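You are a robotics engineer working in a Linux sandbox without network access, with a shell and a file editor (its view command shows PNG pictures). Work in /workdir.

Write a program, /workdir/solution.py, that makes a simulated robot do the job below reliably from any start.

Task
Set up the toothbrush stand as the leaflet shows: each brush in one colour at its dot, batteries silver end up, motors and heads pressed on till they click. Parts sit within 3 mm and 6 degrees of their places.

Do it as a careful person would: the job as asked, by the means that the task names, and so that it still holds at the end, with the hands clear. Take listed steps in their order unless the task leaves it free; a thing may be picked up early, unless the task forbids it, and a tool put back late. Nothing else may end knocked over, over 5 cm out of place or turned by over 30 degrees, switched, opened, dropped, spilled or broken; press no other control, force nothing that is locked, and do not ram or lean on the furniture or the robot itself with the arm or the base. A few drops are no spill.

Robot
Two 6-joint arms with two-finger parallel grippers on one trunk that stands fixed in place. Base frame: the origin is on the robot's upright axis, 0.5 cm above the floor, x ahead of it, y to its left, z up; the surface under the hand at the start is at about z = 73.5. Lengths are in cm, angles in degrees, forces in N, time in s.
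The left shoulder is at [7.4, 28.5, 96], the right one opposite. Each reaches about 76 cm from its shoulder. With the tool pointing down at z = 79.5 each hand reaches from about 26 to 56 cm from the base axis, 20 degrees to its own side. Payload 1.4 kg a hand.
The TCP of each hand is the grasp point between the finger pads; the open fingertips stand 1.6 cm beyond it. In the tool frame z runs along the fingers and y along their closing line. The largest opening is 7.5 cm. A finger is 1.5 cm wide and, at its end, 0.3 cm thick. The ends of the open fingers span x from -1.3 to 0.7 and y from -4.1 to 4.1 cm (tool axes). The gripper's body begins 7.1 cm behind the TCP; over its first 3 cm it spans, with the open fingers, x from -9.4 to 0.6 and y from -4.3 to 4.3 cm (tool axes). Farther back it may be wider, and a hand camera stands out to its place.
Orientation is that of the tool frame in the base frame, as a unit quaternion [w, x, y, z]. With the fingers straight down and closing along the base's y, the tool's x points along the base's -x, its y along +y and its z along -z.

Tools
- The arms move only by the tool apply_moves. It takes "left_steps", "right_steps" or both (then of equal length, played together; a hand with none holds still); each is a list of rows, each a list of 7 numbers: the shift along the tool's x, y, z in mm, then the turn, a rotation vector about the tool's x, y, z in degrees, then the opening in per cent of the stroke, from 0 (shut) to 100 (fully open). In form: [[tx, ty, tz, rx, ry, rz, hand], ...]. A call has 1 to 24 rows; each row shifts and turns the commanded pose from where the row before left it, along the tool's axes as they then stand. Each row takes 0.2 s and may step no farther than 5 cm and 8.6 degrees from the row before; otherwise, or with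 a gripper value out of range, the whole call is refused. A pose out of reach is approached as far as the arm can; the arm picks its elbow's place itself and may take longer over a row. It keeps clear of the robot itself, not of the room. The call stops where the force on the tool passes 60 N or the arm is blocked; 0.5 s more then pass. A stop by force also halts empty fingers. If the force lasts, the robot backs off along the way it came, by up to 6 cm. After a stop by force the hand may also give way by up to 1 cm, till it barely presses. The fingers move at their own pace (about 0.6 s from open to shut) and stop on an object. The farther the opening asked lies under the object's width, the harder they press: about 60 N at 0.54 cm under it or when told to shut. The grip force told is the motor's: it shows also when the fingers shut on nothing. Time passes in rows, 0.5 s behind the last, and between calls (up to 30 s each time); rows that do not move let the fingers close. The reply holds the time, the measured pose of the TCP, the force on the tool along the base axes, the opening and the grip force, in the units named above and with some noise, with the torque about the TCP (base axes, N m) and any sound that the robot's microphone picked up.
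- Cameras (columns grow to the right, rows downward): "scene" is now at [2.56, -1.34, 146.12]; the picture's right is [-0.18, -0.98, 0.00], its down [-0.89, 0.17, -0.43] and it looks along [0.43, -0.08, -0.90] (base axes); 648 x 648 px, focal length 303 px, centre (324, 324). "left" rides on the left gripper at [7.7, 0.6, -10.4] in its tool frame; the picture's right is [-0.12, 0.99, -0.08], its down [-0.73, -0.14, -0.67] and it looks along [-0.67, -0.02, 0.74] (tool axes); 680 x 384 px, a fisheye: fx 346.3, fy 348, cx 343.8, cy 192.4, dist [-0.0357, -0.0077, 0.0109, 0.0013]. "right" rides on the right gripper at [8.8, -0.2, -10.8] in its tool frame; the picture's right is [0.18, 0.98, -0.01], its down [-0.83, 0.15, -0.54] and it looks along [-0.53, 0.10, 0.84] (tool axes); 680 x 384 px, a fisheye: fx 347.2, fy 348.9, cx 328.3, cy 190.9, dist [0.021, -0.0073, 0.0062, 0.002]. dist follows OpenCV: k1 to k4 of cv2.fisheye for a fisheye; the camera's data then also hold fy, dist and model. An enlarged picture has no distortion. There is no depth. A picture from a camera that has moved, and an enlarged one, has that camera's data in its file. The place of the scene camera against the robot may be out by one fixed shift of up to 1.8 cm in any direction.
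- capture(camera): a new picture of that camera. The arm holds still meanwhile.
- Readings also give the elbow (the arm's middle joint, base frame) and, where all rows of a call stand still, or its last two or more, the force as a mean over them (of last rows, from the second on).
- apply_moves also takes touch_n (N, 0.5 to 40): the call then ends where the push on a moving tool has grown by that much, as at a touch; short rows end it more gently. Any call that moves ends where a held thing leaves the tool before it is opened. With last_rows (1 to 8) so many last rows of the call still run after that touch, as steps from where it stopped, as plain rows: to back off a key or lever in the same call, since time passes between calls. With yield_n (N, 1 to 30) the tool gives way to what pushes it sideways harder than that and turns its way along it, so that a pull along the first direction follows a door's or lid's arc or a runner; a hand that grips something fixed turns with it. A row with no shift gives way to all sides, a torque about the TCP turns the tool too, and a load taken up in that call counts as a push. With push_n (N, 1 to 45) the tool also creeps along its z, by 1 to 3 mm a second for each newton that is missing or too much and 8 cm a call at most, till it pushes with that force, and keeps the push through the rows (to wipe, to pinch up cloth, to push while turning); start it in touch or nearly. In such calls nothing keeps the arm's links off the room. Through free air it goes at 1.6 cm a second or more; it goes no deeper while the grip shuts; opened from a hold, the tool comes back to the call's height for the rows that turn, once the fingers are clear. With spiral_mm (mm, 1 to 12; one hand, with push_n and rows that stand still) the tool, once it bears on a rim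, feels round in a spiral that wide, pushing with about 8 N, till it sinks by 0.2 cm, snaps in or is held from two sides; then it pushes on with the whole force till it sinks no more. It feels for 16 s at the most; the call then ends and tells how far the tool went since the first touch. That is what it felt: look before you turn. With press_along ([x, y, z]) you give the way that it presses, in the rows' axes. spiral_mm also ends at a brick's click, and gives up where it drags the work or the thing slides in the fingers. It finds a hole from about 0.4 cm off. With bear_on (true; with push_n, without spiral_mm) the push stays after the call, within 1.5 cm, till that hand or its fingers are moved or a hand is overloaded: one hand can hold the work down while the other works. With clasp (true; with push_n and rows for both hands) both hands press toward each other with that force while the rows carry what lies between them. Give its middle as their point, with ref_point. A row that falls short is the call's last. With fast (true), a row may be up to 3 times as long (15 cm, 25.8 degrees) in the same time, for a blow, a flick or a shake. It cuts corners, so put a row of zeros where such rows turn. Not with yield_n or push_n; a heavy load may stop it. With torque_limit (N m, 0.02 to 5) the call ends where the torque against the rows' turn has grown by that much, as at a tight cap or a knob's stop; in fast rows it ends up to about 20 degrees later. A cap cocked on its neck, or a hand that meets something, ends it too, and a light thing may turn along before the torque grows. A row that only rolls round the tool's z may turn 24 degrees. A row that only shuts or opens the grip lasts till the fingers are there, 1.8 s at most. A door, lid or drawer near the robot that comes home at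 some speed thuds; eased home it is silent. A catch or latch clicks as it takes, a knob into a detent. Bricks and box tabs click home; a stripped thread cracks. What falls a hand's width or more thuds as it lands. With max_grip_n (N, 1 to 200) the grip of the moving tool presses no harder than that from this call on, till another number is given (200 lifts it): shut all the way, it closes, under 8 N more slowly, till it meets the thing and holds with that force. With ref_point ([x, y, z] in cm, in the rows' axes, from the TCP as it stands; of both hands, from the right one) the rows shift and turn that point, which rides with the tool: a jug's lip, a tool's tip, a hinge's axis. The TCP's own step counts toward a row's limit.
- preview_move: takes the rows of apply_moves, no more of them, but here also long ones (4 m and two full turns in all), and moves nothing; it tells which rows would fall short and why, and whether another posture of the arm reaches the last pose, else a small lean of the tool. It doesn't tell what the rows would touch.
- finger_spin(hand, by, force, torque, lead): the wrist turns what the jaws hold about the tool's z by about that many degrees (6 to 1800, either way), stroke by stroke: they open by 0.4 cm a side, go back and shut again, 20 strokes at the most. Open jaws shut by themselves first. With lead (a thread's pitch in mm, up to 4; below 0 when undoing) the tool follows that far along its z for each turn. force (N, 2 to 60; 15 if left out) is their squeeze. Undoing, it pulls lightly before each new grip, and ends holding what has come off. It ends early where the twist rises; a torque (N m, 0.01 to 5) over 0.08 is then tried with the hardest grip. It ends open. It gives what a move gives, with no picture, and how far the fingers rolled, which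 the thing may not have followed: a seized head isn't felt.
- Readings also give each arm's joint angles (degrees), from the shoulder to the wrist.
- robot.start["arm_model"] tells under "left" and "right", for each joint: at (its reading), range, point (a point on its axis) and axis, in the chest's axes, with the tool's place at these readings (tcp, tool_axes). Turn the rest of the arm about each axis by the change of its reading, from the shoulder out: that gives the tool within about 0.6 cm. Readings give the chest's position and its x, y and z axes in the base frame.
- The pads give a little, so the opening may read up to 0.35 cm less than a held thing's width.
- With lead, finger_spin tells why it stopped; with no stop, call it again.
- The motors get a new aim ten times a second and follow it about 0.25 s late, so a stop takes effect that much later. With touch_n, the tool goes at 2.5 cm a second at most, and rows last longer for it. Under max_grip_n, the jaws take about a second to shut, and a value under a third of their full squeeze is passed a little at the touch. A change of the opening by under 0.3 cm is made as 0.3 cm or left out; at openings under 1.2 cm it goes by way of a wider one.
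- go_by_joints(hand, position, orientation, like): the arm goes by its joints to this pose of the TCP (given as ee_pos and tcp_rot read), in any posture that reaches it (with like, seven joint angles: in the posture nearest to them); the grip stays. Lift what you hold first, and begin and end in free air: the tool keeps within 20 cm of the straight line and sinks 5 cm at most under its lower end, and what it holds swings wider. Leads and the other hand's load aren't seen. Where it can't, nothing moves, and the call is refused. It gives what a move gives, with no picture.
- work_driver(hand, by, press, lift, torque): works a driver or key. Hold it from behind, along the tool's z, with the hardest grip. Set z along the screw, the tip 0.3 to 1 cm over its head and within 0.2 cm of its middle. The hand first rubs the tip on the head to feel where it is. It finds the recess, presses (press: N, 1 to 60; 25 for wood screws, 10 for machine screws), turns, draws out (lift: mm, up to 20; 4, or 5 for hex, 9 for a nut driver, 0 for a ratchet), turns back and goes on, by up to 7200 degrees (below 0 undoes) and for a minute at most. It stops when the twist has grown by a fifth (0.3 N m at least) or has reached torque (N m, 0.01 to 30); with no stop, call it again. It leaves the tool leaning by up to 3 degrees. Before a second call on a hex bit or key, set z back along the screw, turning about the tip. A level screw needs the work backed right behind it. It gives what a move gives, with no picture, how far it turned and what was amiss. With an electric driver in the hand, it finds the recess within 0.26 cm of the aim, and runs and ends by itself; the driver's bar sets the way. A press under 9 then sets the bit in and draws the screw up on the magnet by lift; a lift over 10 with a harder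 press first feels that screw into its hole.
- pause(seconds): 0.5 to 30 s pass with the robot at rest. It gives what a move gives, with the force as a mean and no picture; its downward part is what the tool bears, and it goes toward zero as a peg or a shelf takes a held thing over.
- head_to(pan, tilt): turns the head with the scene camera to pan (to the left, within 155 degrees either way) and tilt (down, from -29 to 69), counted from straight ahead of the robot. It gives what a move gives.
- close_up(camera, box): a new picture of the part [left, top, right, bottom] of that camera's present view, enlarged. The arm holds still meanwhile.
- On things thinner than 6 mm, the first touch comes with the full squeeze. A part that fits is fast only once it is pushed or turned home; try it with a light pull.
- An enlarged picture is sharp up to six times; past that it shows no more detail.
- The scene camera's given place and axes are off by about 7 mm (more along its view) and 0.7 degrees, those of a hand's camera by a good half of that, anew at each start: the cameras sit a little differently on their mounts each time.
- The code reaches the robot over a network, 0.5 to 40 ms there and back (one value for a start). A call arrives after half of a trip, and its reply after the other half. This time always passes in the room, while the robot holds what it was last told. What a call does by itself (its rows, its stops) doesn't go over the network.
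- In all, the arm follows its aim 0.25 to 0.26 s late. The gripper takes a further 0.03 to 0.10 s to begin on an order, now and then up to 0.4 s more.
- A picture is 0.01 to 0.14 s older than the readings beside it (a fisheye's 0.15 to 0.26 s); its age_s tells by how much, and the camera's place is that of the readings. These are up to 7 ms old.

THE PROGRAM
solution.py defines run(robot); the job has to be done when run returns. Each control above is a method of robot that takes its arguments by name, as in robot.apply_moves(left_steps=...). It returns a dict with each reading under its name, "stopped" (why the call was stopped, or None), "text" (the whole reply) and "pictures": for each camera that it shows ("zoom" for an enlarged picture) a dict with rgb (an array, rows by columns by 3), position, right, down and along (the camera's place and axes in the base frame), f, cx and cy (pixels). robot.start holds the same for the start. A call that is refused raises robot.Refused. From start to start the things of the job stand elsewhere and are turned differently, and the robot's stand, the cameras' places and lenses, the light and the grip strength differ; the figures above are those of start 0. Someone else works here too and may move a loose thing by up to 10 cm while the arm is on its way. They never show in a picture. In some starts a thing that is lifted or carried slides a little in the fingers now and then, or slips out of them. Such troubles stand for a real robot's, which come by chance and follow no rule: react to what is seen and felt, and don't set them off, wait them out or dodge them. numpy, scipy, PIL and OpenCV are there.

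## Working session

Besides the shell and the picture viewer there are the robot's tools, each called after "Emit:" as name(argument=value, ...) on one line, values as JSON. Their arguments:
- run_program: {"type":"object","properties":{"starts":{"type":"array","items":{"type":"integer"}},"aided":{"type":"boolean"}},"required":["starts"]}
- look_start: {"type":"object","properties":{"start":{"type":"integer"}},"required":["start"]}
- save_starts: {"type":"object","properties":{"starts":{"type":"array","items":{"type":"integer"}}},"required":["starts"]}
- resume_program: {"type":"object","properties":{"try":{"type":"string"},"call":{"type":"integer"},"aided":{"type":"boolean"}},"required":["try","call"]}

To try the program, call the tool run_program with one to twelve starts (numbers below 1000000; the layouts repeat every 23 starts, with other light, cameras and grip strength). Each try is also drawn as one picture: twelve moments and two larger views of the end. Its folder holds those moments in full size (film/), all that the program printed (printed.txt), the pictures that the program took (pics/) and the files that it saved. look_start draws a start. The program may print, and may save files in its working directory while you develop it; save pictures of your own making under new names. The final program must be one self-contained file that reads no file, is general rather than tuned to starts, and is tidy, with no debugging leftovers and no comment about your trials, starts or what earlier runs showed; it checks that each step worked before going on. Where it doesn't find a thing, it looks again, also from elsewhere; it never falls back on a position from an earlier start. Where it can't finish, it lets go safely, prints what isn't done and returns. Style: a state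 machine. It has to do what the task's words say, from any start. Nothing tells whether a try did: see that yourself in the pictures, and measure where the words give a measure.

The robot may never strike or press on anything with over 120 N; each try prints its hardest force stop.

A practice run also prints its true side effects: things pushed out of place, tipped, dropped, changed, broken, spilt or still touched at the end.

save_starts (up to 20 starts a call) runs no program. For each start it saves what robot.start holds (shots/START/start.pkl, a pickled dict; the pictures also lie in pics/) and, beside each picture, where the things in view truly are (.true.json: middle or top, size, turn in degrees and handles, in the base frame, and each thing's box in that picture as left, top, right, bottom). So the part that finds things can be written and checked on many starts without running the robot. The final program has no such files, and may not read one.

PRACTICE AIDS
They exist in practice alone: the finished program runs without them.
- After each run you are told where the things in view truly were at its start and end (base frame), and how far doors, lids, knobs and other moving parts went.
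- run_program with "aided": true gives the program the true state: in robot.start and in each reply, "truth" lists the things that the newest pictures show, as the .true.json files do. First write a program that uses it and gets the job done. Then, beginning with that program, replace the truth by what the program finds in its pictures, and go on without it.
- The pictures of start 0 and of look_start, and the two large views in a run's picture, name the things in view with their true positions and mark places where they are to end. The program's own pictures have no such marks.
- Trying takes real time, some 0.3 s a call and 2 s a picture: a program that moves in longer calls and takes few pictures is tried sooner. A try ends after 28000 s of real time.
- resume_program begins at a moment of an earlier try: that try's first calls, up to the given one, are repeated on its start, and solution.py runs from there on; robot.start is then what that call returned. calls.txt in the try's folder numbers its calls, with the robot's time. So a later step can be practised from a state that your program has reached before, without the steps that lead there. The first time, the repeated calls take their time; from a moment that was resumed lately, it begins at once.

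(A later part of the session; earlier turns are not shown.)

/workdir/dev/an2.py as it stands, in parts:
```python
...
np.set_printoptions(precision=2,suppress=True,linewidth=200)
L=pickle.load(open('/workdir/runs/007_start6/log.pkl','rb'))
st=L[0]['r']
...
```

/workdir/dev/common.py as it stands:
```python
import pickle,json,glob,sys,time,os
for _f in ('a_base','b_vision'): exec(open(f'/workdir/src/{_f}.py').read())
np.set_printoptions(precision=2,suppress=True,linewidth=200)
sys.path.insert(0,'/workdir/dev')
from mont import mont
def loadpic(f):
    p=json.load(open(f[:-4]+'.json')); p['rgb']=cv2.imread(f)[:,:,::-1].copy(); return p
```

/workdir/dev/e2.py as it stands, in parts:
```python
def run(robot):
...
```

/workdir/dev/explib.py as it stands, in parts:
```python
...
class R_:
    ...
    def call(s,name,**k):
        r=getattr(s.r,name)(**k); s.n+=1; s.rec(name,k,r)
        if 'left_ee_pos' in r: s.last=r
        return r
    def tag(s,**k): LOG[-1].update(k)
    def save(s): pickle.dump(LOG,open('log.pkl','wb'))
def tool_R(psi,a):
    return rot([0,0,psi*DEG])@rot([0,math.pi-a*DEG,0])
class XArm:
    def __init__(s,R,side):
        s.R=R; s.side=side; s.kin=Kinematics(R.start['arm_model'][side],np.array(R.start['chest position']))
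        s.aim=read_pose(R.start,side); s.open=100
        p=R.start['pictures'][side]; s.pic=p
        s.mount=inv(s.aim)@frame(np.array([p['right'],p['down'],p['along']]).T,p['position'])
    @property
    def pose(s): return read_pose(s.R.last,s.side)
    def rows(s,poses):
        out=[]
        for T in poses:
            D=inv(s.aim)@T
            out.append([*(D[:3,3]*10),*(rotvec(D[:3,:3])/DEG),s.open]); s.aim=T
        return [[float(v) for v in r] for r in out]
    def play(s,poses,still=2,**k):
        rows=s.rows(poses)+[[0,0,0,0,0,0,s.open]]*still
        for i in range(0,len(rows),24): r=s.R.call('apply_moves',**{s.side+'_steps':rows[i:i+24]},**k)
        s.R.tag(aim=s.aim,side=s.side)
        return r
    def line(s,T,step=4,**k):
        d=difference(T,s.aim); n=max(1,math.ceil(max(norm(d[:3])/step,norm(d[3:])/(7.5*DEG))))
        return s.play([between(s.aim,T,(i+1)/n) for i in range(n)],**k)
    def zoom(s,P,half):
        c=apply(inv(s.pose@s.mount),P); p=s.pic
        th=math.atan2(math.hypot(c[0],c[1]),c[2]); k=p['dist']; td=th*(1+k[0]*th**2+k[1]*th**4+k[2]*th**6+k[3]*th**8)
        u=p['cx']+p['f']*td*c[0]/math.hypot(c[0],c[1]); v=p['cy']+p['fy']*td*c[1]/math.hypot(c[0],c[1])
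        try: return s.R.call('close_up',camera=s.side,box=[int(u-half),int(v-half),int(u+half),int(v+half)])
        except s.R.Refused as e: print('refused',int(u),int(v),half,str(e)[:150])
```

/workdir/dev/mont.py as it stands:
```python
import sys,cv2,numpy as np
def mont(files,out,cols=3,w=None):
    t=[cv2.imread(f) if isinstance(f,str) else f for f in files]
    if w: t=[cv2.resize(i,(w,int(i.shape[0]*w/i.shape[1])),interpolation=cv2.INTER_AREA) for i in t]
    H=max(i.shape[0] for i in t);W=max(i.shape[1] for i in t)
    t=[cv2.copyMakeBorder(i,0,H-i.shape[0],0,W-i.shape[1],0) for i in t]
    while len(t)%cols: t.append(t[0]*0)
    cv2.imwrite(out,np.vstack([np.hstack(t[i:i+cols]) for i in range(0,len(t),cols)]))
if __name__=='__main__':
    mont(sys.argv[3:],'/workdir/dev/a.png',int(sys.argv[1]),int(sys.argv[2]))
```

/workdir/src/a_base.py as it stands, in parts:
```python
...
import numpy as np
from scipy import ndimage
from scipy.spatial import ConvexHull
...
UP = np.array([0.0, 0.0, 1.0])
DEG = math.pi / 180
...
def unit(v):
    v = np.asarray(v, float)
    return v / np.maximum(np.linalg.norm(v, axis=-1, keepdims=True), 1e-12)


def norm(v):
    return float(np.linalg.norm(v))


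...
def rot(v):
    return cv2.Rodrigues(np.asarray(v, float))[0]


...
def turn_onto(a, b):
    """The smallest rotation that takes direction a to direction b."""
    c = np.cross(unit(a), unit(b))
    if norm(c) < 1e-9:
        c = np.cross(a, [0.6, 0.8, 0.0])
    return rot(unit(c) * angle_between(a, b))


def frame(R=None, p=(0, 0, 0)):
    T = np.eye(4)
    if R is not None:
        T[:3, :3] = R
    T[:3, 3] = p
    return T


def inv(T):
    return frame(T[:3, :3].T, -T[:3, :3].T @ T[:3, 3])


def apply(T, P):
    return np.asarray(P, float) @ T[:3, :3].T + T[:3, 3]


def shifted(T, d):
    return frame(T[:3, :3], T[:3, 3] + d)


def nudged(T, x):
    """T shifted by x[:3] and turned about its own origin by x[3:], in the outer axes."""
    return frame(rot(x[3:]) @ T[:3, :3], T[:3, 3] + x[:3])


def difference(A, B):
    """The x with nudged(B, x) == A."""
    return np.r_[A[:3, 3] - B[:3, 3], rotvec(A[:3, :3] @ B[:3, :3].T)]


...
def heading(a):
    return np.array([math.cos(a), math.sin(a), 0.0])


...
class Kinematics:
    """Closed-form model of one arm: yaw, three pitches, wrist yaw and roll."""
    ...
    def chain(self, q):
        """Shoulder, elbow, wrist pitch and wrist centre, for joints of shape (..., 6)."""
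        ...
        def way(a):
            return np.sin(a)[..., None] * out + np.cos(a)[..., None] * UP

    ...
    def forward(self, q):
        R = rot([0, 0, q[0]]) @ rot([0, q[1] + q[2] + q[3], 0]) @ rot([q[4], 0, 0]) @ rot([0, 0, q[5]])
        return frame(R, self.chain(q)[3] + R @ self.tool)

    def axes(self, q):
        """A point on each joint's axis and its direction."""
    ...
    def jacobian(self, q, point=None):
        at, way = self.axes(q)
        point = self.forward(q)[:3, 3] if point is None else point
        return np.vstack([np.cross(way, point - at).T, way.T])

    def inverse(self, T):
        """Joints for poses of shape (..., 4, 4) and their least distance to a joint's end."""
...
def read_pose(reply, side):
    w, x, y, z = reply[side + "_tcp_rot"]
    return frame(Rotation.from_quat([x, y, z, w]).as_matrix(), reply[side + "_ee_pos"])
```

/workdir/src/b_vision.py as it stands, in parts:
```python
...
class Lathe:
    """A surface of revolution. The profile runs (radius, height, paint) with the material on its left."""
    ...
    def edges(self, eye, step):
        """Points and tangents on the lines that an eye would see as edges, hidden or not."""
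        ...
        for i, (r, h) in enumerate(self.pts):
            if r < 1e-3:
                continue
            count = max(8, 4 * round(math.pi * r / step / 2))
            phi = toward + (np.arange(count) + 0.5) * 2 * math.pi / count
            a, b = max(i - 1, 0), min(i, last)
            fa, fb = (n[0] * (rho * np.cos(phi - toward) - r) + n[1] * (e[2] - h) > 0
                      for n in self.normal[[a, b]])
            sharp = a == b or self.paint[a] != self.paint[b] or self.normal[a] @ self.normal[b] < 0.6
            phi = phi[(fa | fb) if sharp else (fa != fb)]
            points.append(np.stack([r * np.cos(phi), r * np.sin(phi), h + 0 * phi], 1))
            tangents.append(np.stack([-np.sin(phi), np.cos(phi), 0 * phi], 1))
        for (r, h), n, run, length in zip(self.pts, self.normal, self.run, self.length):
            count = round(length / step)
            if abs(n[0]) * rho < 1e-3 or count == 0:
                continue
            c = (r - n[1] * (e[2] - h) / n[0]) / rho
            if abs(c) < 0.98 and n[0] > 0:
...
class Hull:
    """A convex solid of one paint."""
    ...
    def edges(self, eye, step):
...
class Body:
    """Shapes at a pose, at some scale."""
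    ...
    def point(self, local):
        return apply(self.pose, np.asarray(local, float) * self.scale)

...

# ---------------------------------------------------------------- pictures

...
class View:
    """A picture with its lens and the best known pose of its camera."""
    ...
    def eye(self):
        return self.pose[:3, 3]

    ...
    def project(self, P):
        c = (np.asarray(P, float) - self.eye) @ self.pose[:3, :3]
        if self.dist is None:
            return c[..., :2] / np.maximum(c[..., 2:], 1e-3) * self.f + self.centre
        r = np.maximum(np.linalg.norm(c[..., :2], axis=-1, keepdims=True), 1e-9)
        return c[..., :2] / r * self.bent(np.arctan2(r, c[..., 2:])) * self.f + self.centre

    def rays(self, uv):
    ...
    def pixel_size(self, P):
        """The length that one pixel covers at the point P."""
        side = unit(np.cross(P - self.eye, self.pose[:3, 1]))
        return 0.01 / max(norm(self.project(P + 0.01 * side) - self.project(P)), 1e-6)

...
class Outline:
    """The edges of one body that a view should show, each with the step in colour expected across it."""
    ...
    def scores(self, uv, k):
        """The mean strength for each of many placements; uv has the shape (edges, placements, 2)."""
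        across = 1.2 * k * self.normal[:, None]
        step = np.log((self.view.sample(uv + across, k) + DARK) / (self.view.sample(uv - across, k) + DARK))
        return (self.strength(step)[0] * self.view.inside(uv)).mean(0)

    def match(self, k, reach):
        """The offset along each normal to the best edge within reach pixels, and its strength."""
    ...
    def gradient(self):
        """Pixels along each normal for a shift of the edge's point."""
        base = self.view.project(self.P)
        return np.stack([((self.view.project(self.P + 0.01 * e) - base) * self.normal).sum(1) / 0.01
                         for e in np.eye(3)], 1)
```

```bash
cd /workdir; cat >> src/b_vision.py <<'E'


# ----------------------------------------------------------------- fitting

def leeway(shift, turn, axes=None):
    """The information matrix of a pose known to within shift (cm) and turn (degrees) along some axes."""
    sigma = np.r_[np.broadcast_to(shift, 3), np.broadcast_to(turn, 3) * DEG]
    A = np.kron(np.eye(2), np.eye(3) if axes is None else axes)
    return A @ np.diag(sigma ** -2.0) @ A.T


def best_shift(outlines, reach, k):
    """The shift in pixels, within reach, that lays the outlines best on their picture, and its score."""
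    ticks = np.arange(-round(reach / k), round(reach / k) + 1) * float(k)
    grid = np.stack(np.meshgrid(ticks, ticks), -1).reshape(-1, 2)
    outlines = [o for o in outlines if len(o.P)]
    if not outlines:
        return np.zeros(2), 0.0
    score = sum(len(o.P) * o.scores(o.view.project(o.P)[:, None] + grid, k) for o in outlines)
    score /= sum(len(o.P) for o in outlines)
    best = (score * (1 - 0.15 * (grid ** 2).sum(1) / reach ** 2)).argmax()
    return grid[best], float(score[best])


def aim_view(view, bodies, others, reach, k):
    """Turns the view's camera so that the bodies fall on their edges; reach is in pixels."""
    outlines = [Outline(view, b, [o for o in (*bodies, *others) if o is not b], 2.5 * k, 0.8 * k) for b in bodies]
    shift, score = best_shift(outlines, reach, k)
    if score > 0:
        uv = view.project(np.vstack([o.P for o in outlines])).mean(0)
        view.pose = frame(turn_onto(view.rays(uv + shift), view.rays(uv)) @ view.pose[:3, :3], view.eye)
    return score


def aim_body(view, body, others, reach, k):
    """Shifts the body across the line of sight so that it falls on its edges."""
    outline = Outline(view, body, others, 2.0 * k, 0.8 * k)
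    shift, score = best_shift([outline], reach, k)
    if score > 0:
        middle = outline.P.mean(0)
        seen = view.eye + view.rays(view.project(middle) + shift) * norm(middle - view.eye)
        body.pose = shifted(body.pose, seen - middle)
    return score


class Fit:
    """Lays bodies on their edges in some views, by moving the bodies and cameras that are set free."""

    def __init__(self):
        self.free, self.pairs = [], []
        self.support, self.cover = {}, None

    def loosen(self, item, information, prior=None):
        self.free.append((item, item.pose.copy() if prior is None else prior, information))
        return self

    def watch(self, view, bodies, others=()):
        for body in bodies:
            self.pairs.append((view, body, [o for o in (*bodies, *others) if o is not body]))
        return self

    def solve(self, stages=((4, 12), (2, 6), (2, 4), (1, 3), (1, 2))):
        slot = {id(item): 6 * i for i, (item, _, _) in enumerate(self.free)}
        for k, reach in stages:
            rows, offsets, powers, spans = [np.zeros((0, 6 * len(self.free)))], [[]], [[]], []
            for view, body, others in self.pairs:
                outline = Outline(view, body, others, spacing=3.0 + 1.5 * k, side=0.7 + 0.6 * k)
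                spans.append((body, len(outline.P)))
                if not len(outline.P):
                    continue
                offset, power = outline.match(k, reach)
                g = outline.gradient()
                J = np.zeros((len(g), 6 * len(self.free)))
                for item, sign in ((body, 1), (view, -1)):
                    if id(item) in slot:
                        J[:, slot[id(item)]:][:, :6] = sign * np.c_[g, np.cross(outline.P - item.pose[:3, 3], g)]
                rows.append(J)
                offsets.append(offset)
                powers.append(power)
            J, offset, power = np.vstack(rows), np.concatenate(offsets), np.concatenate(powers)
            prior = block_diag(*[info for _, _, info in self.free])
            pull = prior @ np.concatenate([difference(at, item.pose) for item, at, _ in self.free])
            x = np.zeros(len(pull))
            for width in np.geomspace(0.7 * reach, 0.5 * k, 6):
                w = power / (1 + ((offset - J @ x) / width) ** 2) ** 1.5 / (1.0 * k) ** 2
                H = (J.T * w) @ J + prior
                x = np.linalg.solve(H, (J.T * w) @ offset + pull)
            for item, _, _ in self.free:
                item.pose = nudged(item.pose, x[slot[id(item)]:][:6])
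        self.cover = np.linalg.inv(H)
        good = (np.abs(offset - J @ x) < 1.1 * k) & (power > 0.3)
        self.support, start = {}, 0
        for body, count in spans:
            self.support[id(body)] = self.support.get(id(body), 0) + np.array([good[start:start + count].sum(), count])
            start += count
        return self

    def share(self, body):
        """The share of the body's expected edges that the pictures bear out."""
        good, count = self.support[id(body)]
        return good / max(count, 15)

    def spread(self, item):
        i = 6 * [id(f[0]) for f in self.free].index(id(item))
        return self.cover[i:i + 6, i:i + 6]
E
sed -i 's/^from scipy import ndimage/from scipy import ndimage\nfrom scipy.linalg import block_diag/' src/a_base.py
cat >> dev/common.py <<'E'
def draw(view,bodies,others=(),z=1,col=(0,255,255),sp=5):
    im=cv2.resize(view.rgb[:,:,::-1],None,fx=z,fy=z,interpolation=cv2.INTER_CUBIC).copy()
    for b in bodies:
        o=Outline(view,b,[x for x in (*bodies,*others) if x is not b],sp)
        for u in view.project(o.P): cv2.circle(im,tuple(int(x) for x in np.round(((u+.5)*z-.5)*16)),12,col,-1,cv2.LINE_AA,4)
    return im
def rounded_box(lx,ly,h,r):
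    d=unit(np.array([p for p in itertools.product((0,0.41,1),repeat=3) if max(p)==1]))
    return np.vstack([(np.array([lx/2-r,ly/2-r,h/2-r])+r*d)*s+[0,0,h/2] for s in itertools.product((-1,1),repeat=3)])
def shape_ba(items,build,par,names,iters=3,reach=2,prior=None):
    """items: (view, body, others, info); frees each body's pose and the named parameters"""
    for it in range(iters):
        base=build(par); pert=[build({**par,n:par[n]+1e-5}) for n in names]
        H=np.eye(len(names))*4.0; g=np.zeros(len(names)); keep=[]; res=[]
        for v,b,oth,info in items:
            b.shapes=base
            o=Outline(v,b,oth,4.0,1.3)
            if len(o.P)<10: continue
            step=4.0*v.pixel_size(b.point(b.shapes[0].middle))
            off,pw=o.match(1,reach); G=o.gradient(); P0=b.edges(v.eye,step)[0]
            cols=[]
            for s in pert:
                P1=Body(s,b.pose,b.scale).edges(v.eye,step)[0]
                cols.append(((P1-P0)[o.index]*G).sum(1)/1e-5 if P1.shape==P0.shape and np.abs(P1-P0).max()<1e-3 else None)
            if any(c is None for c in cols): continue
            A=np.array(cols).T; J=np.c_[G,np.cross(o.P-b.pose[:3,3],G)]
            w=pw/(1+(off/(0.4*reach))**2)**1.5
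            Hi=np.linalg.inv((J.T*w)@J+info); C=(A.T*w)@J
            H+=(A.T*w)@A-C@Hi@C.T; g+=(A.T*w)@off-C@Hi@((J.T*w)@off)
            keep.append((b,Hi,J,w,off,A)); res.append(off[pw>.3])
        d=np.linalg.solve(H,g)
        for n,x in zip(names,d): par[n]+=x
        for b,Hi,J,w,off,A in keep: b.pose=nudged(b.pose,Hi@((J.T*w)@(off-A@d)))
    sd=np.sqrt(np.diag(np.linalg.inv(H)))
    print(len(keep),'med res %.2f'%np.median(np.abs(np.concatenate(res))),' '.join('%s=%.3f(%.3f)'%(n,par[n],s) for n,s in zip(names,sd)))
    base=build(par)
    for v,b,_,_ in items: b.shapes=base
def picfiles(run):
    L=pickle.load(open(run+'/log.pkl','rb'))
    fs=sorted((f for f in glob.glob(run+'/pics/*.png') if not os.path.basename(f).startswith('000_')),key=lambda f:int(os.path.basename(f).split('_')[0]))
    last=L[0]['r']; out=[]; aim={}
    for e in L[1:]:
        if 'left_ee_pos' in e['r']: last=e['r']
        if 'aim' in e: aim={**aim,e['side']:e['aim']}
        if e['r']['pictures']: out.append(dict(e,file=fs[len(out)],last=last,aims=aim))
    return L,out
E
cat > dev/t2.py <<'E'
exec(open('/workdir/dev/common.py').read())
par=dict(hp=1.2,hs=4.2,hb=2.4,ht=2.8,si=1.45,so=1.98,bi=2.6,bo=3.1,ti=1.63,to=2.04,xb=-11.5,xt=12.3,dy=-3.3,dr=0.8,x0=1.0,yb=0,yt=0,y0=0,dx=0,lx=30,ly=9.5,pr=0.3)
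def build(p,plate=True):
    ring=lambda x,y,i,o,h:Lathe([(o,p['hp'],'white'),(o,h,'white'),(i,h,'white'),(i,p['hp'],'white')],frame(None,[x,y,0]))
    S=[ring(p['x0']+d,p['y0'],p['si'],p['so'],p['hs']) for d in(0,-5.8,5.8)]+[ring(p['xb'],p['yb'],p['bi'],p['bo'],p['hb']),ring(p['xt'],p['yt'],p['ti'],p['to'],p['ht'])]
    S+=[Lathe([(p['dr'],0,c),(0,0,c)],frame(None,[p['x0']+p['dx']+d,p['dy'],p['hp']+.01])) for d,c in((0,'red'),(-5.8,'blue'),(5.8,'green'))]
    S.append(Hull(rounded_box(30,9.5,round(p['hp'],3)-.001,0.3),'white'))
    return S
if __name__=='__main__':
  L,pics=picfiles('/workdir/runs/007_start6')
  S0=frame(rot([0,0,-89*DEG]),[44.9,0.6,73.45]); items=[]; ims=[]
  def fingers(T):
    return [Body([Hull([[x,s*y,z] for x,y,z in[(0.3,3.6,1.8),(-.6,3.6,1.8),(0,4.2,1.8),(-7.5,3.6,-7),(-1,3.6,-5),(-1,6.2,-5),(-7.5,6.2,-7)]],'robot') for s in(1,-1)],T)]
  t=time.time()
  for e in pics:
    if e['name']!='capture': continue
    v=View(loadpic(e['file'])); b=Body(build(par),S0.copy(),1.03); C0=v.pose.copy(); h=e['k']['camera']; M=inv(C0)@read_pose(e['last'],h)
    sc=aim_view(v,[b],fingers(C0@M),45,3)
    F=Fit().loosen(v,leeway(1.5,5),C0).watch(v,[b],fingers(v.pose@M)).solve(((3,10),(2,8),(2,6),(2,4),(1,3),(1,2)))
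    print(h,'%.2f %.2f'%(sc,F.share(b)),difference(v.pose,C0),end=' | ' if len(items)%2==0 else '\n')
    items.append((v,b,fingers(v.pose@M),leeway(5,10))); e['item']=items[-1]; e['M']=M
  print(time.time()-t)
  for r in(3,2,1.5): shape_ba(items,build,par,['hp','hb','ht','si','so','bi','bo','ti','to','xb','xt','dy','dr','yb','yt','dx','x0','y0'],2,r)
  pickle.dump([dict(side=e['k']['camera'],last=e['last'],aim=e['aims'][e['k']['camera']],M=e['M'],CS=inv(e['item'][0].pose)@e['item'][1].pose) for e in pics if 'item' in e],open('/workdir/dev/cal6.pkl','wb'))
  mont([draw(v,[b],o) for v,b,o,_ in items[2::16]],'/workdir/dev/a.png',2)
E
python3 dev/t2.py
```

```text
left 0.77 0.58 [-1.22  0.01  0.36  0.05 -0.03  0.02] | left 0.69 0.64 [-1.3   0.06  1.76  0.08 -0.06  0.03]
left 0.63 0.54 [-1.79  0.72  1.37  0.06 -0.09  0.02] | left 0.72 0.60 [-1.18  0.03  0.86  0.07 -0.03  0.03]
left 0.78 0.57 [-1.26 -0.14 -0.05  0.03 -0.04 -0.  ] | left 0.72 0.60 [-0.75  0.34  0.87  0.06 -0.02  0.02]
left 0.78 0.60 [-2.08 -0.88 -0.18  0.06 -0.06  0.  ] | left 0.76 0.56 [-1.56  0.17  0.26  0.05 -0.05  0.02]
left 0.70 0.50 [-1.33 -0.15  0.69  0.06 -0.03  0.03] | left 0.77 0.55 [-1.66 -0.41 -0.01  0.04 -0.05  0.  ]
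left 0.71 0.49 [-0.31 -0.03  0.28  0.04 -0.01  0.01] | left 0.75 0.66 [-0.97  0.28  1.09  0.06 -0.02  0.03]
left 0.78 0.57 [-1.29 -0.11  0.08  0.03 -0.04 -0.  ] | left 0.71 0.43 [-1.59  0.02 -0.41  0.05 -0.05  0.03]
left 0.68 0.48 [-1.28 -0.48  0.77  0.06 -0.01  0.05] | left 0.77 0.59 [-1.24  0.34  0.12  0.02 -0.04 -0.01]
left 0.71 0.58 [-1.53 -0.75 -0.18  0.06 -0.05  0.02] | left 0.71 0.59 [-1.09  0.3   1.44  0.07 -0.03  0.03]
left 0.70 0.61 [-1.16  0.64  1.79  0.08 -0.02  0.03] | left 0.74 0.61 [-1.67  0.18 -0.22  0.02 -0.05 -0.01]
left 0.71 0.48 [-1.24  0.06 -0.47  0.05 -0.04  0.03] | left 0.67 0.58 [-1.37  0.26  1.44  0.07 -0.06  0.02]
left 0.70 0.53 [-0.55  0.2   0.68  0.05  0.    0.02] | left 0.76 0.57 [-1.47 -0.01  0.1   0.04 -0.04  0.01]
left 0.71 0.41 [-1.62 -0.38  0.04  0.06 -0.04  0.03] | left 0.78 0.57 [-0.66 -0.    0.34  0.03 -0.02  0.01]
left 0.80 0.64 [-1.41 -0.39 -0.15  0.04 -0.05  0.01] | left 0.77 0.63 [-1.1  -0.19  0.58  0.06 -0.03  0.02]
left 0.71 0.56 [-1.57 -0.67 -0.36  0.06 -0.05  0.01] | left 0.76 0.63 [-1.75 -0.02  0.09  0.03 -0.05  0.01]
right 0.78 0.58 [-0.36 -0.   -0.08  0.01 -0.01 -0.03] | right 0.79 0.59 [-0.72 -0.07 -0.36  0.01 -0.02 -0.02]
right 0.79 0.54 [-0.86  0.21 -0.57 -0.01 -0.02 -0.04] | right 0.81 0.57 [-0.03  0.51  0.19 -0.01  0.02 -0.03]
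right 0.70 0.57 [-1.98  0.36 -0.05 -0.   -0.08 -0.02] | right 0.72 0.55 [-1.63  0.28 -0.69  0.   -0.07 -0.02]
right 0.78 0.63 [-0.19  0.08  0.04  0.    0.   -0.03] | right 0.80 0.60 [-0.26  0.46 -0.05 -0.02  0.01 -0.03]
right 0.77 0.53 [-0.76 -0.25 -0.18  0.01 -0.02 -0.02] | right 0.78 0.58 [-0.85  0.3  -0.3  -0.01 -0.02 -0.02]
right 0.76 0.64 [-0.85  0.03 -0.55 -0.   -0.03 -0.03] | right 0.74 0.56 [-0.7  -0.13 -0.36  0.   -0.02 -0.03]
right 0.77 0.56 [-0.4   0.22 -0.13 -0.01  0.   -0.04] | right 0.78 0.55 [-1.    0.59  0.29 -0.02 -0.03 -0.03]
right 0.71 0.56 [-1.51  0.25 -0.7  -0.   -0.07 -0.03] | right 0.79 0.59 [-0.45  0.41 -0.09 -0.01  0.   -0.03]
right 0.79 0.55 [-1.   -0.29 -0.03  0.01 -0.01 -0.01] | right 0.78 0.62 [-1.44  0.61 -0.09 -0.03 -0.04 -0.03]
right 0.80 0.58 [-0.5   0.08  0.04  0.01  0.   -0.02] | right 0.81 0.57 [-0.19  0.15 -0.17 -0.    0.   -0.03]
right 0.77 0.50 [-0.76  0.5  -0.41 -0.01 -0.03 -0.03] | right 0.81 0.53 [-0.48  0.42 -0.04 -0.01  0.01 -0.03]
right 0.80 0.62 [-0.24  0.48  0.07 -0.01  0.   -0.03] | right 0.75 0.53 [-0.7   0.47  0.14 -0.02 -0.01 -0.03]
right 0.75 0.51 [-0.52  0.05 -0.46 -0.01 -0.01 -0.03] | right 0.76 0.54 [-0.44  0.21 -0.45 -0.01 -0.01 -0.03]
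right 0.77 0.56 [-0.3   0.11 -0.25 -0.   -0.   -0.03] | right 0.80 0.56 [-0.92 -0.16 -0.1   0.02 -0.01 -0.02]
right 0.75 0.56 [-0.71  0.75 -0.08 -0.02 -0.01 -0.04] | right 0.76 0.38 [-0.83  0.21 -0.11  0.01 -0.01 -0.04]
9.049250841140747
60 med res 0.72 hp=1.477(0.004) hb=2.565(0.006) ht=2.863(0.007) si=1.438(0.001) so=2.007(0.001) bi=2.575(0.002) bo=3.140(0.002) ti=1.589(0.003) to=2.094(0.003) xb=-11.628(0.007) xt=12.285(0.007) dy=-3.465(0.004) dr=0.775(0.003) yb=0.044(0.004) yt=0.039(0.005) dx=0.019(0.004) x0=0.986(0.007) y0=0.012(0.003)
60 med res 0.49 hp=1.573(0.004) hb=2.648(0.006) ht=2.919(0.006) si=1.437(0.001) so=2.021(0.001) bi=2.575(0.002) bo=3.153(0.003) ti=1.587(0.003) to=2.110(0.003) xb=-11.682(0.007) xt=12.283(0.006) dy=-3.476(0.004) dr=0.779(0.002) yb=0.073(0.004) yt=0.060(0.005) dx=0.005(0.004) x0=0.980(0.007) y0=0.043(0.003)
60 med res 0.42 hp=1.607(0.004) hb=2.676(0.006) ht=2.948(0.007) si=1.435(0.001) so=2.025(0.001) bi=2.571(0.003) bo=3.153(0.003) ti=1.588(0.003) to=2.113(0.003) xb=-11.685(0.008) xt=12.288(0.007) dy=-3.456(0.005) dr=0.780(0.002) yb=0.104(0.004) yt=0.087(0.005) dx=-0.000(0.004) x0=0.985(0.008) y0=0.079(0.004)
```

View /workdir/dev/a.png

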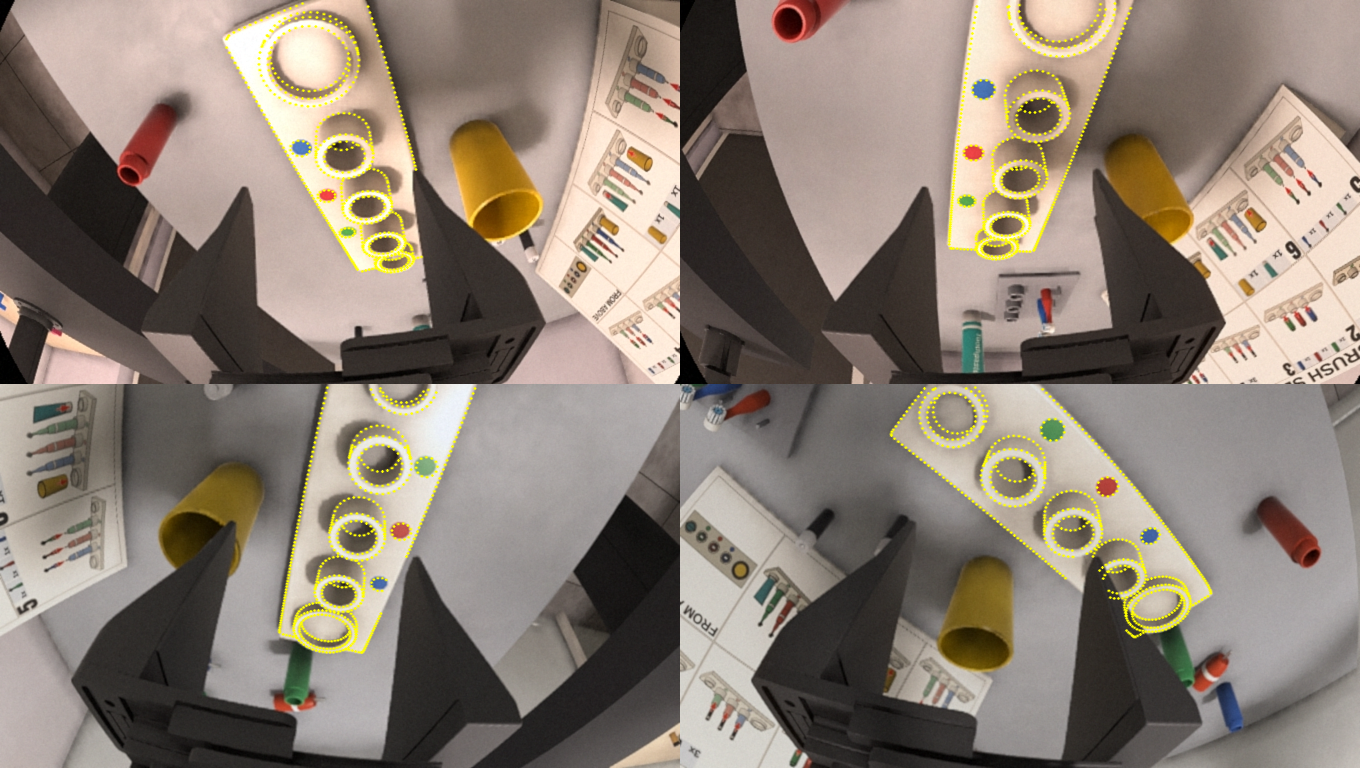

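```bash
cd /workdir; python3 - <<'E'
s=open('src/b_vision.py').read()
s=s.replace("""            sharp = a == b or self.paint[a] != self.paint[b] or self.normal[a] @ self.normal[b] < 0.6
""","""            sharp = self.paint[a] != self.paint[b] or self.normal[a] @ self.run[b] < -0.8 or last == 0
""")
open('src/b_vision.py','w').write(s)
s=open('dev/t2.py').read()
s=s.replace("hp=1.2,hs=4.2,hb=2.4,ht=2.8,si=1.45,so=1.98,bi=2.6,bo=3.1,ti=1.63,to=2.04,xb=-11.5,xt=12.3,dy=-3.3,dr=0.8,x0=1.0,yb=0,yt=0,y0=0","hp=1.6,hs=4.2,hb=2.7,ht=3,si=1.44,so=2.02,bi=2.57,bo=3.15,ti=1.59,to=2.11,xb=-11.7,xt=12.3,dy=-3.4,dr=0.8,x0=1.0,yb=0.15,yt=0.15,y0=0.15")
s=s.replace("    print(h,'%.2f","    if 0:print(h,'%.2f").replace("for r in(3,2,1.5)","for r in(3,2,2,1.5,1.5)")
open('dev/t2.py','w').write(s)
E
python3 dev/t2.py | tail -2
cat > dev/t3.py <<'E'
exec(open('/workdir/dev/common.py').read())
from scipy.optimize import least_squares
D=pickle.load(open('/workdir/dev/cal6.pkl','rb')); st=pickle.load(open('/workdir/shots/6/start.pkl','rb'))
S0=frame(rot([0,0,-89*DEG]),[44.9,0.6,73.45])
for h in('left','right'):
    k=Kinematics(st['arm_model'][h],np.array(st['chest position']))
    dd=[d for d in D if d['side']==h]
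    for d in dd:
        d['T']=read_pose(d['last'],h); d['q']=k.inverse(d['T'])[0]; d['true']=S0@inv(d['CS'])@d['M']; d['ten']=(k.inverse(d['aim'])[0]-d['q'])/DEG
        sh,el,pi,wr=k.chain(d['q']); at,way=k.axes(d['q'])
        ms=[((sh+el)/2,1.3,1),((el+pi)/2,1.0,2),((pi+wr)/2,0.45,3),(wr,0.4,4),(apply(d['T'],[-4.4,0,-9]),0.7,5)]
        d['g']=np.array([sum(m*0.098*np.cross(p-at[j],-UP)@way[j] for p,m,l in ms if l>=j) for j in range(6)])
        d['e']=difference(d['true'],d['T']); d['J']=k.jacobian(d['q'])
    for d in dd[:8]: print(d['q']/DEG,d['g'],d['e'][:3],d['e'][3:]/DEG,np.linalg.solve(d['J'],d['e'])/DEG)
    def feats(d,kind):
        R=d['T'][:3,:3]; F=[]
        if 'o' in kind: F.append(d['J']*DEG)
        if 'm' in kind: F.append(np.kron(np.eye(2),R)*[1,1,1,DEG,DEG,DEG])
        if 'g' in kind: F.append((d['J']*d['g']*DEG)[:,1:5])
        if 's' in kind: F.append((d['J']*np.tanh(d['g']/0.05)*DEG)[:,3:5])
        if 't' in kind: F.append(d['J']*np.tanh(d['ten']/0.3)*DEG)
        if 'w' in kind: F.append(np.eye(6)[:,:3])
        return np.hstack(F)
    Wt=np.array([1,1,1,20,20,20])
    for kind in('o','om','omg','omgs','omgst','omgsw'):
        A=np.vstack([feats(d,kind)*Wt[:,None] for d in dd]); y=np.concatenate([d['e']*Wt for d in dd])
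        x=np.linalg.solve(A.T@A+0.003*np.eye(A.shape[1]),A.T@y); r=(y-A@x).reshape(-1,6)/Wt
        print(h,kind,'rms',r.std(0)[:3],r.std(0)[3:]/DEG,x)
E
python3 dev/t3.py
```

```text
60 med res 0.33 hp=1.596(0.008) hb=2.698(0.008) ht=2.972(0.008) si=1.423(0.002) so=2.019(0.001) bi=2.543(0.003) bo=3.134(0.003) ti=1.583(0.004) to=2.110(0.003) xb=-11.629(0.008) xt=12.277(0.007) dy=-3.349(0.004) dr=0.778(0.002) yb=0.193(0.005) yt=0.178(0.006) dx=0.006(0.003) x0=0.993(0.008) y0=0.173(0.004)
60 med res 0.32 hp=1.598(0.008) hb=2.698(0.008) ht=2.972(0.008) si=1.422(0.002) so=2.019(0.001) bi=2.541(0.003) bo=3.133(0.003) ti=1.582(0.004) to=2.109(0.003) xb=-11.624(0.008) xt=12.279(0.007) dy=-3.348(0.004) dr=0.778(0.002) yb=0.195(0.005) yt=0.180(0.006) dx=0.006(0.003) x0=0.996(0.008) y0=0.175(0.004)
[-34.84  47.92  57.81  70.62  -1.21 -36.41] [ 0.   11.3   5.16  0.09  0.01 -0.  ] [-0.61  0.59  0.81] [ 3.21 -1.7   1.08] [-1.06 -2.27  1.91  0.84 -3.73 -1.91]
[-38.7   53.92  44.95  78.95   0.08  37.08] [ 0.   11.8   5.11  0.06 -0.   -0.  ] [-0.11  1.23  0.99] [ 3.05 -2.87  1.27] [-0.32 -3.64  4.86 -1.56 -4.23 -1.43]
[-26.23  43.5   67.95  67.47  14.53  77.4 ] [ 0.   10.75  5.05  0.03 -0.13 -0.  ] [-0.06  1.23  0.57] [ 3.53 -1.74  1.05] [-0.11 -1.89  1.95 -0.34 -3.95 -1.13]
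[-34.37  42.34  67.87  62.18   1.69   6.97] [ 0.   10.81  5.23  0.2  -0.02 -0.  ] [-0.5   1.17  0.89] [ 3.38 -1.34  1.28] [-0.41 -2.23  1.81  1.18 -3.74 -1.2 ]
[-30.44  60.2   38.82  80.74   7.44 -86.  ] [ 0.   12.24  5.06  0.01 -0.07  0.  ] [-0.56 -0.08  0.61] [ 3.44 -2.01  0.47] [-1.67 -2.23  1.86  0.11 -3.99 -2.14]
[-40.54  49.53  58.63  66.     2.02   8.33] [ 0.   11.5   5.2   0.15 -0.02 -0.  ] [-0.37  1.09  0.86] [ 3.6  -1.54  1.55] [-0.54 -1.73  1.25  1.59 -3.93 -1.7 ]
[-10.6   55.02  61.59  69.22  29.92 -81.76] [ 0.   11.58  4.8  -0.14 -0.26  0.  ] [-0.58 -0.04  0.34] [ 4.13 -0.5   0.08] [-1.23 -2.57  1.98 -0.14 -4.   -2.  ]
[-43.28  53.16  49.85  72.54  -0.72 -13.79] [ 0.   11.81  5.18  0.11  0.01 -0.  ] [-0.51  0.84  0.7 ] [ 3.42 -1.87  1.3 ] [-0.92 -1.98  2.01  0.98 -3.93 -1.92]
left o rms [0.3  0.39 0.21] [0.34 0.47 0.22] [-1.06 -2.22  1.99  0.52 -3.8  -1.72]
left om rms [0.09 0.09 0.12] [0.3  0.41 0.21] [-0.94 -0.99  1.23 -0.15 -3.94 -0.8   0.66  0.04 -0.65 -0.16  0.32 -0.81]
left omg rms [0.08 0.1  0.12] [0.25 0.33 0.2 ] [-0.92 -1.1   0.81  0.07 -3.82 -0.81  0.63  0.07 -0.44 -0.26  0.23 -0.81  0.    0.02  1.49  0.86]
left omgs rms [0.09 0.1  0.12] [0.24 0.32 0.2 ] [-0.93 -1.04  0.74 -0.02 -3.81 -0.82  0.63  0.08 -0.46 -0.28  0.24 -0.82 -0.    0.04  0.94  1.13  0.17 -0.04]
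left omgst rms [0.07 0.07 0.1 ] [0.25 0.28 0.12] [-0.9  -1.5  -1.2  -0.16 -3.8  -0.81  0.6   0.06 -0.59 -0.27  0.21 -0.81  0.04  0.45  0.72  0.64  0.14 -0.   -0.18 -0.1   0.04 -0.02 -0.1  -0.1 ]
left omgsw rms [0.09 0.09 0.12] [0.18 0.28 0.21] [-0.    0.38  0.31 -0.56 -3.69 -0.36  0.67  0.08 -0.3  -0.29  0.11 -0.37 -0.05  0.07  0.91  1.1   0.23 -0.   -0.59 -0.46  0.74]
[36.73 46.9  60.29 72.37  5.24 92.82] [ 0.   11.12  5.07  0.01 -0.05 -0.  ] [-0.38  0.03  0.17] [ 0.54 -0.35 -1.52] [ 0.25 -1.82  2.86 -1.48 -0.21  1.77]
[34.32 55.52 46.3  78.01 -3.43 77.65] [ 0.   11.89  5.07  0.    0.03  0.  ] [-0.48  0.14  0.13] [ 0.05 -0.59 -1.43] [ 0.53 -2.71  4.67 -2.6   0.3   1.96]
[35.04 46.55 64.46 68.77  2.1  51.6 ] [ 0.   11.04  5.03  0.01 -0.02 -0.  ] [-0.29 -0.24  0.03] [ 0.29 -0.23 -1.84] [-0.18 -1.72  2.94 -1.51 -0.1   1.66]
[38.97 46.6  62.23 69.47  4.41 70.84] [ 0.   11.11  5.09  0.04 -0.04 -0.  ] [-0.34 -0.06  0.06] [ 0.37 -0.36 -1.65] [ 0.14 -1.71  2.87 -1.54 -0.01  1.81]
[ 33.73  60.01  34.91  83.17  -1.39 -59.89] [ 0.   12.23  5.06  0.05  0.01 -0.  ] [-0.13  0.17  0.04] [ 0.43 -1.63 -1.46] [ 0.38 -3.55  6.68 -4.78  0.61  1.82]
[ 33.74  51.36  54.73  68.69  -7.35 -49.9 ] [ 0.   11.67  5.2   0.13  0.07 -0.  ] [-0.14  0.07 -0.19] [ 0.62 -1.18 -1.19] [ 0.18 -2.09  4.2  -3.62  0.26  1.36]
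[37.61 57.62 38.59 82.9  -1.06 51.4 ] [ 0.   12.04  5.05  0.02  0.01  0.  ] [-0.21 -0.12  0.17] [ 0.35 -0.34 -1.68] [-0.07 -2.69  4.68 -2.49 -0.04  1.62]
[35.71 57.33 44.95 80.47 -1.84 60.15] [ 0.   11.96  5.   -0.07  0.02  0.  ] [-0.43  0.01  0.02] [-0.16 -0.37 -1.28] [ 0.34 -2.24  4.08 -2.1   0.27  1.64]
right o rms [0.22 0.12 0.13] [0.24 0.48 0.21] [ 0.18 -1.85  3.3  -2.09  0.16  1.54]
right om rms [0.11 0.1  0.12] [0.2  0.42 0.21] [ 0.21 -1.48  2.55 -1.84 -0.    0.83  0.09 -0.21  0.03  0.33 -0.08  0.84]
right omg rms [0.1  0.09 0.12] [0.23 0.36 0.21] [ 0.21 -1.95 -0.28 -1.68 -0.1   0.83  0.07 -0.22  0.21  0.43 -0.08  0.85  0.02  0.55  0.28  2.29]
right omgs rms [0.1  0.09 0.12] [0.22 0.34 0.21] [ 0.21 -1.92 -0.3  -1.6  -0.13  0.83  0.06 -0.22  0.24  0.43 -0.12  0.85  0.02  0.54  0.07  0.38  0.05  0.32]
right omgst rms [0.08 0.07 0.09] [0.2  0.32 0.1 ] [ 0.21 -2.6  -0.13 -1.62 -0.13  0.83  0.09 -0.26  0.19  0.46 -0.13  0.85  0.09  0.48 -0.22  1.04  0.08  0.21 -0.18 -0.13 -0.04 -0.04 -0.1  -0.08]
right omgsw rms [0.08 0.1  0.12] [0.19 0.31 0.21] [-0.25  0.76 -1.35 -1.57 -0.14  0.6   0.03 -0.25  0.27  0.45 -0.12  0.62 -0.07  0.41  0.81 -0.23  0.02  0.32 -0.65  0.03  0.59]
```

```bash
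cd /workdir
python3 - <<'E'
import json,glob,numpy as np,collections
D=collections.defaultdict(list)
for s in range(23):
    th={}
    for c in ('scene','left','right'):
        for t in json.load(open(f'shots/{s}/pics/000_{c}.true.json'))['things']: th[t['name']]=t
    L=th['toothbrush stand']['size'][0]
    for n,t in th.items():
        if 'size' in t: D[n.split()[-1]].append([(np.array(t['size'])-.05)/(L+.05)*30,(np.array(t['size'])+.05)/(L-.05)*30])
    h=th['red brush head']; D['headfoot'].append([np.array([h['foot_top_z'][0]-th['toothbrush stand']['foot_top_z'][0]+d])/L*30 for d in(-.1,.1)])
for n,v in D.items():
    v=np.array(v); print(n,np.round(v[:,0].max(0),3),np.round(v[:,1].min(0),3))
E
python3 - <<'E'
s=open('/workdir/dev/explib.py').read()
s=s.replace("        try: return s.R.call('close_up'","        u=min(max(u,half),680-half); v=min(max(v,half),384-half)\n        try: return s.R.call('close_up'")
s=s.replace("c=apply(inv(s.pose@s.mount),P)","c=apply(inv(s.true@s.mount),P)")
s+='''
    @property
    def true(s): return s.to_true(s.pose)
    def to_true(s,T):
        x=np.array(dict(left=[-0.94,-0.99,1.23,-0.15,-3.94,-0.8,0.66,0.04,-0.65,-0.16,0.32,-0.81],right=[0.21,-1.48,2.55,-1.84,0,0.83,0.09,-0.21,0.03,0.33,-0.08,0.84])[s.side])
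        q=s.kin.inverse(T)[0]
        return s.kin.forward(q+x[:6]*DEG)@frame(rot(x[9:]*DEG),x[6:9])
    def to_read(s,T):
        X=T.copy()
        for i in range(3): X=nudged(X,difference(T,s.to_true(X)))
        return X
'''
open('/workdir/dev/explib.py','w').write(s)
E
cat > dev/e3.py <<'E'
def run(robot):
    R=R_(robot)
    Lf,Rt=[XArm(R,h) for h in('left','right')]
    def visit(A,name,P,views,size):
        for psi,a,dist,up in views:
            T=frame(tool_R(psi,a)); C=T@A.mount
            T[:3,3]=np.array(P)-dist*unit(C[:3,2]-up*C[:3,1])-C[:3,3]
            X=A.to_read(T)
            if A.kin.inverse(X)[1]<2*DEG or T[2,3]<80: print('skip',name,psi,a,T[2,3]); continue
            A.line(shifted(A.aim,[0,0,max(0,87-A.aim[2,3])]),still=0)
            A.line(shifted(X,[0,0,max(0,87-X[2,3])]),still=0)
            A.line(X,still=5)
            A.zoom(np.array(P),min(190,int(size/dist*350))); R.tag(what=name,true=A.true,P=P)
    try:
        for A in (Lf,Rt):
            A.home=A.aim
            A.line(frame(tool_R(0,20),[40,A.kin.base[1],94]))
            for o in(100,70,40,20,0):
                A.open=o; A.play([],still=6)
                R.call('capture',camera=A.side); R.tag(what='fingers')
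                R.call('close_up',camera=A.side,box=[200,100,480,380]); R.tag(what='fingers')
            A.open=100; A.play([],still=4)
        Lf.line(frame(tool_R(0,0),[38,8,86])); Rt.line(frame(tool_R(90,45),[42,-14,99]),still=4)
        for psi in(0,-90,70):
            Lf.line(frame(tool_R(psi,0),np.array([40,8,86])-4.4*heading(psi*DEG)),still=4)
            R.call('close_up',camera='right',box=[150,0,534,384]); R.tag(what='hand',true=Rt.true,other=Lf.true)
        Rt.line(frame(tool_R(0,20),[40,-30,94]))
        visit(Lf,'handle',[46.1,38.4,77.2],[(10,35,15,.35),(40,10,16,.2),(-30,-15,19,.2)],5)
        visit(Lf,'handle',[31,11.6,77.2],[(-40,35,15,.35),(-60,10,16,.2)],5)
        visit(Lf,'motor',[45,29.5,74.8],[(-60,0,19,.2),(30,20,17,.4),(-110,10,17,.3),(0,-15,19,.2),(70,10,17,.3)],5)
        visit(Lf,'motor',[60.2,25.5,74.8],[(-10,25,18,.4)],5)
        visit(Lf,'beaker',[55.6,-.2,77.9],[(-30,35,19,.3),(-20,20,21,.2),(-60,25,20,.2)],6.5)
        visit(Lf,'stand',[44.9,2,76],[(-30,20,18,.3),(-10,0,18,.2),(0,35,18,.35),(-70,10,18,.2)],7)
        Lf.line(frame(tool_R(0,20),[40,30,94]))
        visit(Rt,'battery',[33.7,-37.1,76],[(-15,35,15,.45),(-80,10,16,.2),(70,-10,17,.2)],3.8)
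        visit(Rt,'head',[54.5,-26.1,77.5],[(20,35,15,.45),(50,20,15,.35),(80,15,16,.3),(-40,15,18,.35)],4.5)
        visit(Rt,'holder',[53.7,-29.8,75],[(0,15,23,.3)],9)
        visit(Rt,'tube',[45,-37.4,79.4],[(-10,35,20,.4),(-80,20,21,.3),(50,20,21,.3),(0,-10,22,.2),(-40,30,21,.4)],7.5)
    finally: R.save()
E
cat src/a_base.py dev/explib.py dev/e3.py > solution.py
```

```text
stand [29.903  9.492  4.197] [30.097  9.51   4.21 ]
handle [2.698 2.698 7.198] [2.708 2.708 7.227]
battery [1.419 1.419 5.042] [1.429 1.429 5.06 ]
beaker [5.678 5.678 8.594] [5.702 5.702 8.606]
tube [ 4.643  3.247 11.587] [ 4.667  3.274 11.621]
motor [2.698 2.698 7.198] [2.708 2.708 7.227]
head [1.434 1.71  6.357] [1.449 1.728 6.37 ]
holder [14.975 10.988  2.198] [15.024 11.03   2.216]
headfoot [0.777] [0.811]
leaflet [47.989 21.958 30.317] [43.102 19.809 27.192]
```

Emit:
run_program(starts=[6], aided=true)

```text
start 6: the program ran to its end; ended at 187 s after 149 calls; force stops 0; side effects: none; picture: runs/008_start6/film.png
truly, at the start (base frame, cm): toothbrush stand middle [44.9, 0.6, 75.6], turned -89.0 degrees; blue brush handle middle [46.1, 38.4, 77.2], turned -179.0 degrees; battery middle [56.5, -9.5, 76.0], turned 152.0 degrees; red brush handle middle [31.0, 11.6, 77.2], turned 131.0 degrees; battery middle [33.7, -37.1, 76.0], turned 107.0 degrees; green brush handle middle [46.6, 18.9, 77.2], turned -134.0 degrees; battery middle [61.2, -15.6, 76.0], turned -111.0 degrees; yellow rinsing beaker middle [55.6, -0.2, 77.9], turned -4.0 degrees; teal toothpaste tube middle [45.0, -37.4, 79.4], turned -35.0 degrees; blue brush motor middle [60.2, 25.5, 74.8], turned -174.0 degrees; blue brush head middle [54.8, -29.5, 77.5], turned -99.0 degrees; red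 brush motor middle [45.0, 29.5, 74.8], turned -150.0 degrees; red brush head middle [54.5, -26.1, 77.5], turned -99.0 degrees; green brush motor middle [60.7, 37.0, 74.8], turned -102.0 degrees; green brush head middle [55.8, -32.2, 77.5], turned -95.0 degrees; spares holder middle [53.7, -29.8, 74.6], turned -84.0 degrees
truly, at the end (base frame, cm): toothbrush stand middle [44.9, 0.6, 75.6], turned -89.0 degrees; blue brush handle middle [46.1, 38.4, 77.2], turned -179.0 degrees; battery middle [56.5, -9.5, 76.0], turned 152.0 degrees; red brush handle middle [31.0, 11.6, 77.2], turned 131.0 degrees; battery middle [33.7, -37.1, 76.0], turned 107.0 degrees; green brush handle middle [46.6, 18.9, 77.2], turned -134.0 degrees; battery middle [61.2, -15.6, 76.0], turned -111.0 degrees; yellow rinsing beaker middle [88.6, 17.8, 76.2], turned -177.0 degrees; teal toothpaste tube middle [38.8, -43.7, 74.5], turned -47.0 degrees; blue brush motor middle [60.2, 25.5, 74.8], turned -174.0 degrees; blue brush head middle [54.8, -29.5, 77.5], turned -99.0 degrees; red brush motor middle [45.0, 29.5, 74.8], turned -150.0 degrees; red brush head middle [54.5, -26.1, 77.5], turned -99.0 degrees; green brush motor middle [60.7, 37.0, 74.8], turned -102.0 degrees; green brush head middle [55.8, -32.2, 77.5], turned -95.0 degrees; spares holder middle [53.7, -29.8, 74.6], turned -84.0 degrees
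skip motor 0 -15 81.21491329472454
skip beaker -20 20 86.22425140308098
skip stand -10 0 82.00303801690097
skip battery -80 10 79.59291422774028
skip tube 0 -10 88.43410222374992
```

```bash
cd /workdir; R=$(ls -d runs/* | tail -1); echo $R; rm dev/a.png; python3 - <<E
exec(open('/workdir/dev/common.py').read())
L,pics=picfiles('/workdir/$R')
print([(os.path.basename(e['file'])[:3],e['what']) for e in pics])
mont([e['file'] for e in pics if e['what']=='hand']+[e['file'] for e in pics if e['what']=='fingers'][1:10:4],'dev/a.png',3,600)
E
```

```text
runs/008_start6
[('003', 'fingers'), ('004', 'fingers'), ('007', 'fingers'), ('008', 'fingers'), ('010', 'fingers'), ('011', 'fingers'), ('013', 'fingers'), ('014', 'fingers'), ('017', 'fingers'), ('018', 'fingers'), ('023', 'fingers'), ('024', 'fingers'), ('026', 'fingers'), ('027', 'fingers'), ('029', 'fingers'), ('030', 'fingers'), ('033', 'fingers'), ('034', 'fingers'), ('036', 'fingers'), ('037', 'fingers'), ('044', 'hand'), ('046', 'hand'), ('050', 'hand'), ('056', 'handle'), ('061', 'handle'), ('066', 'handle'), ('071', 'handle'), ('076', 'handle'), ('080', 'motor'), ('086', 'motor'), ('091', 'motor'), ('096', 'motor'), ('101', 'motor'), ('106', 'beaker'), ('110', 'beaker'), ('115', 'stand'), ('120', 'stand'), ('124', 'stand'), ('130', 'battery'), ('135', 'battery'), ('139', 'head'), ('144', 'head'), ('149', 'head'), ('153', 'head'), ('158', 'holder'), ('162', 'tube'), ('167', 'tube'), ('171', 'tube'), ('176', 'tube')]
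```

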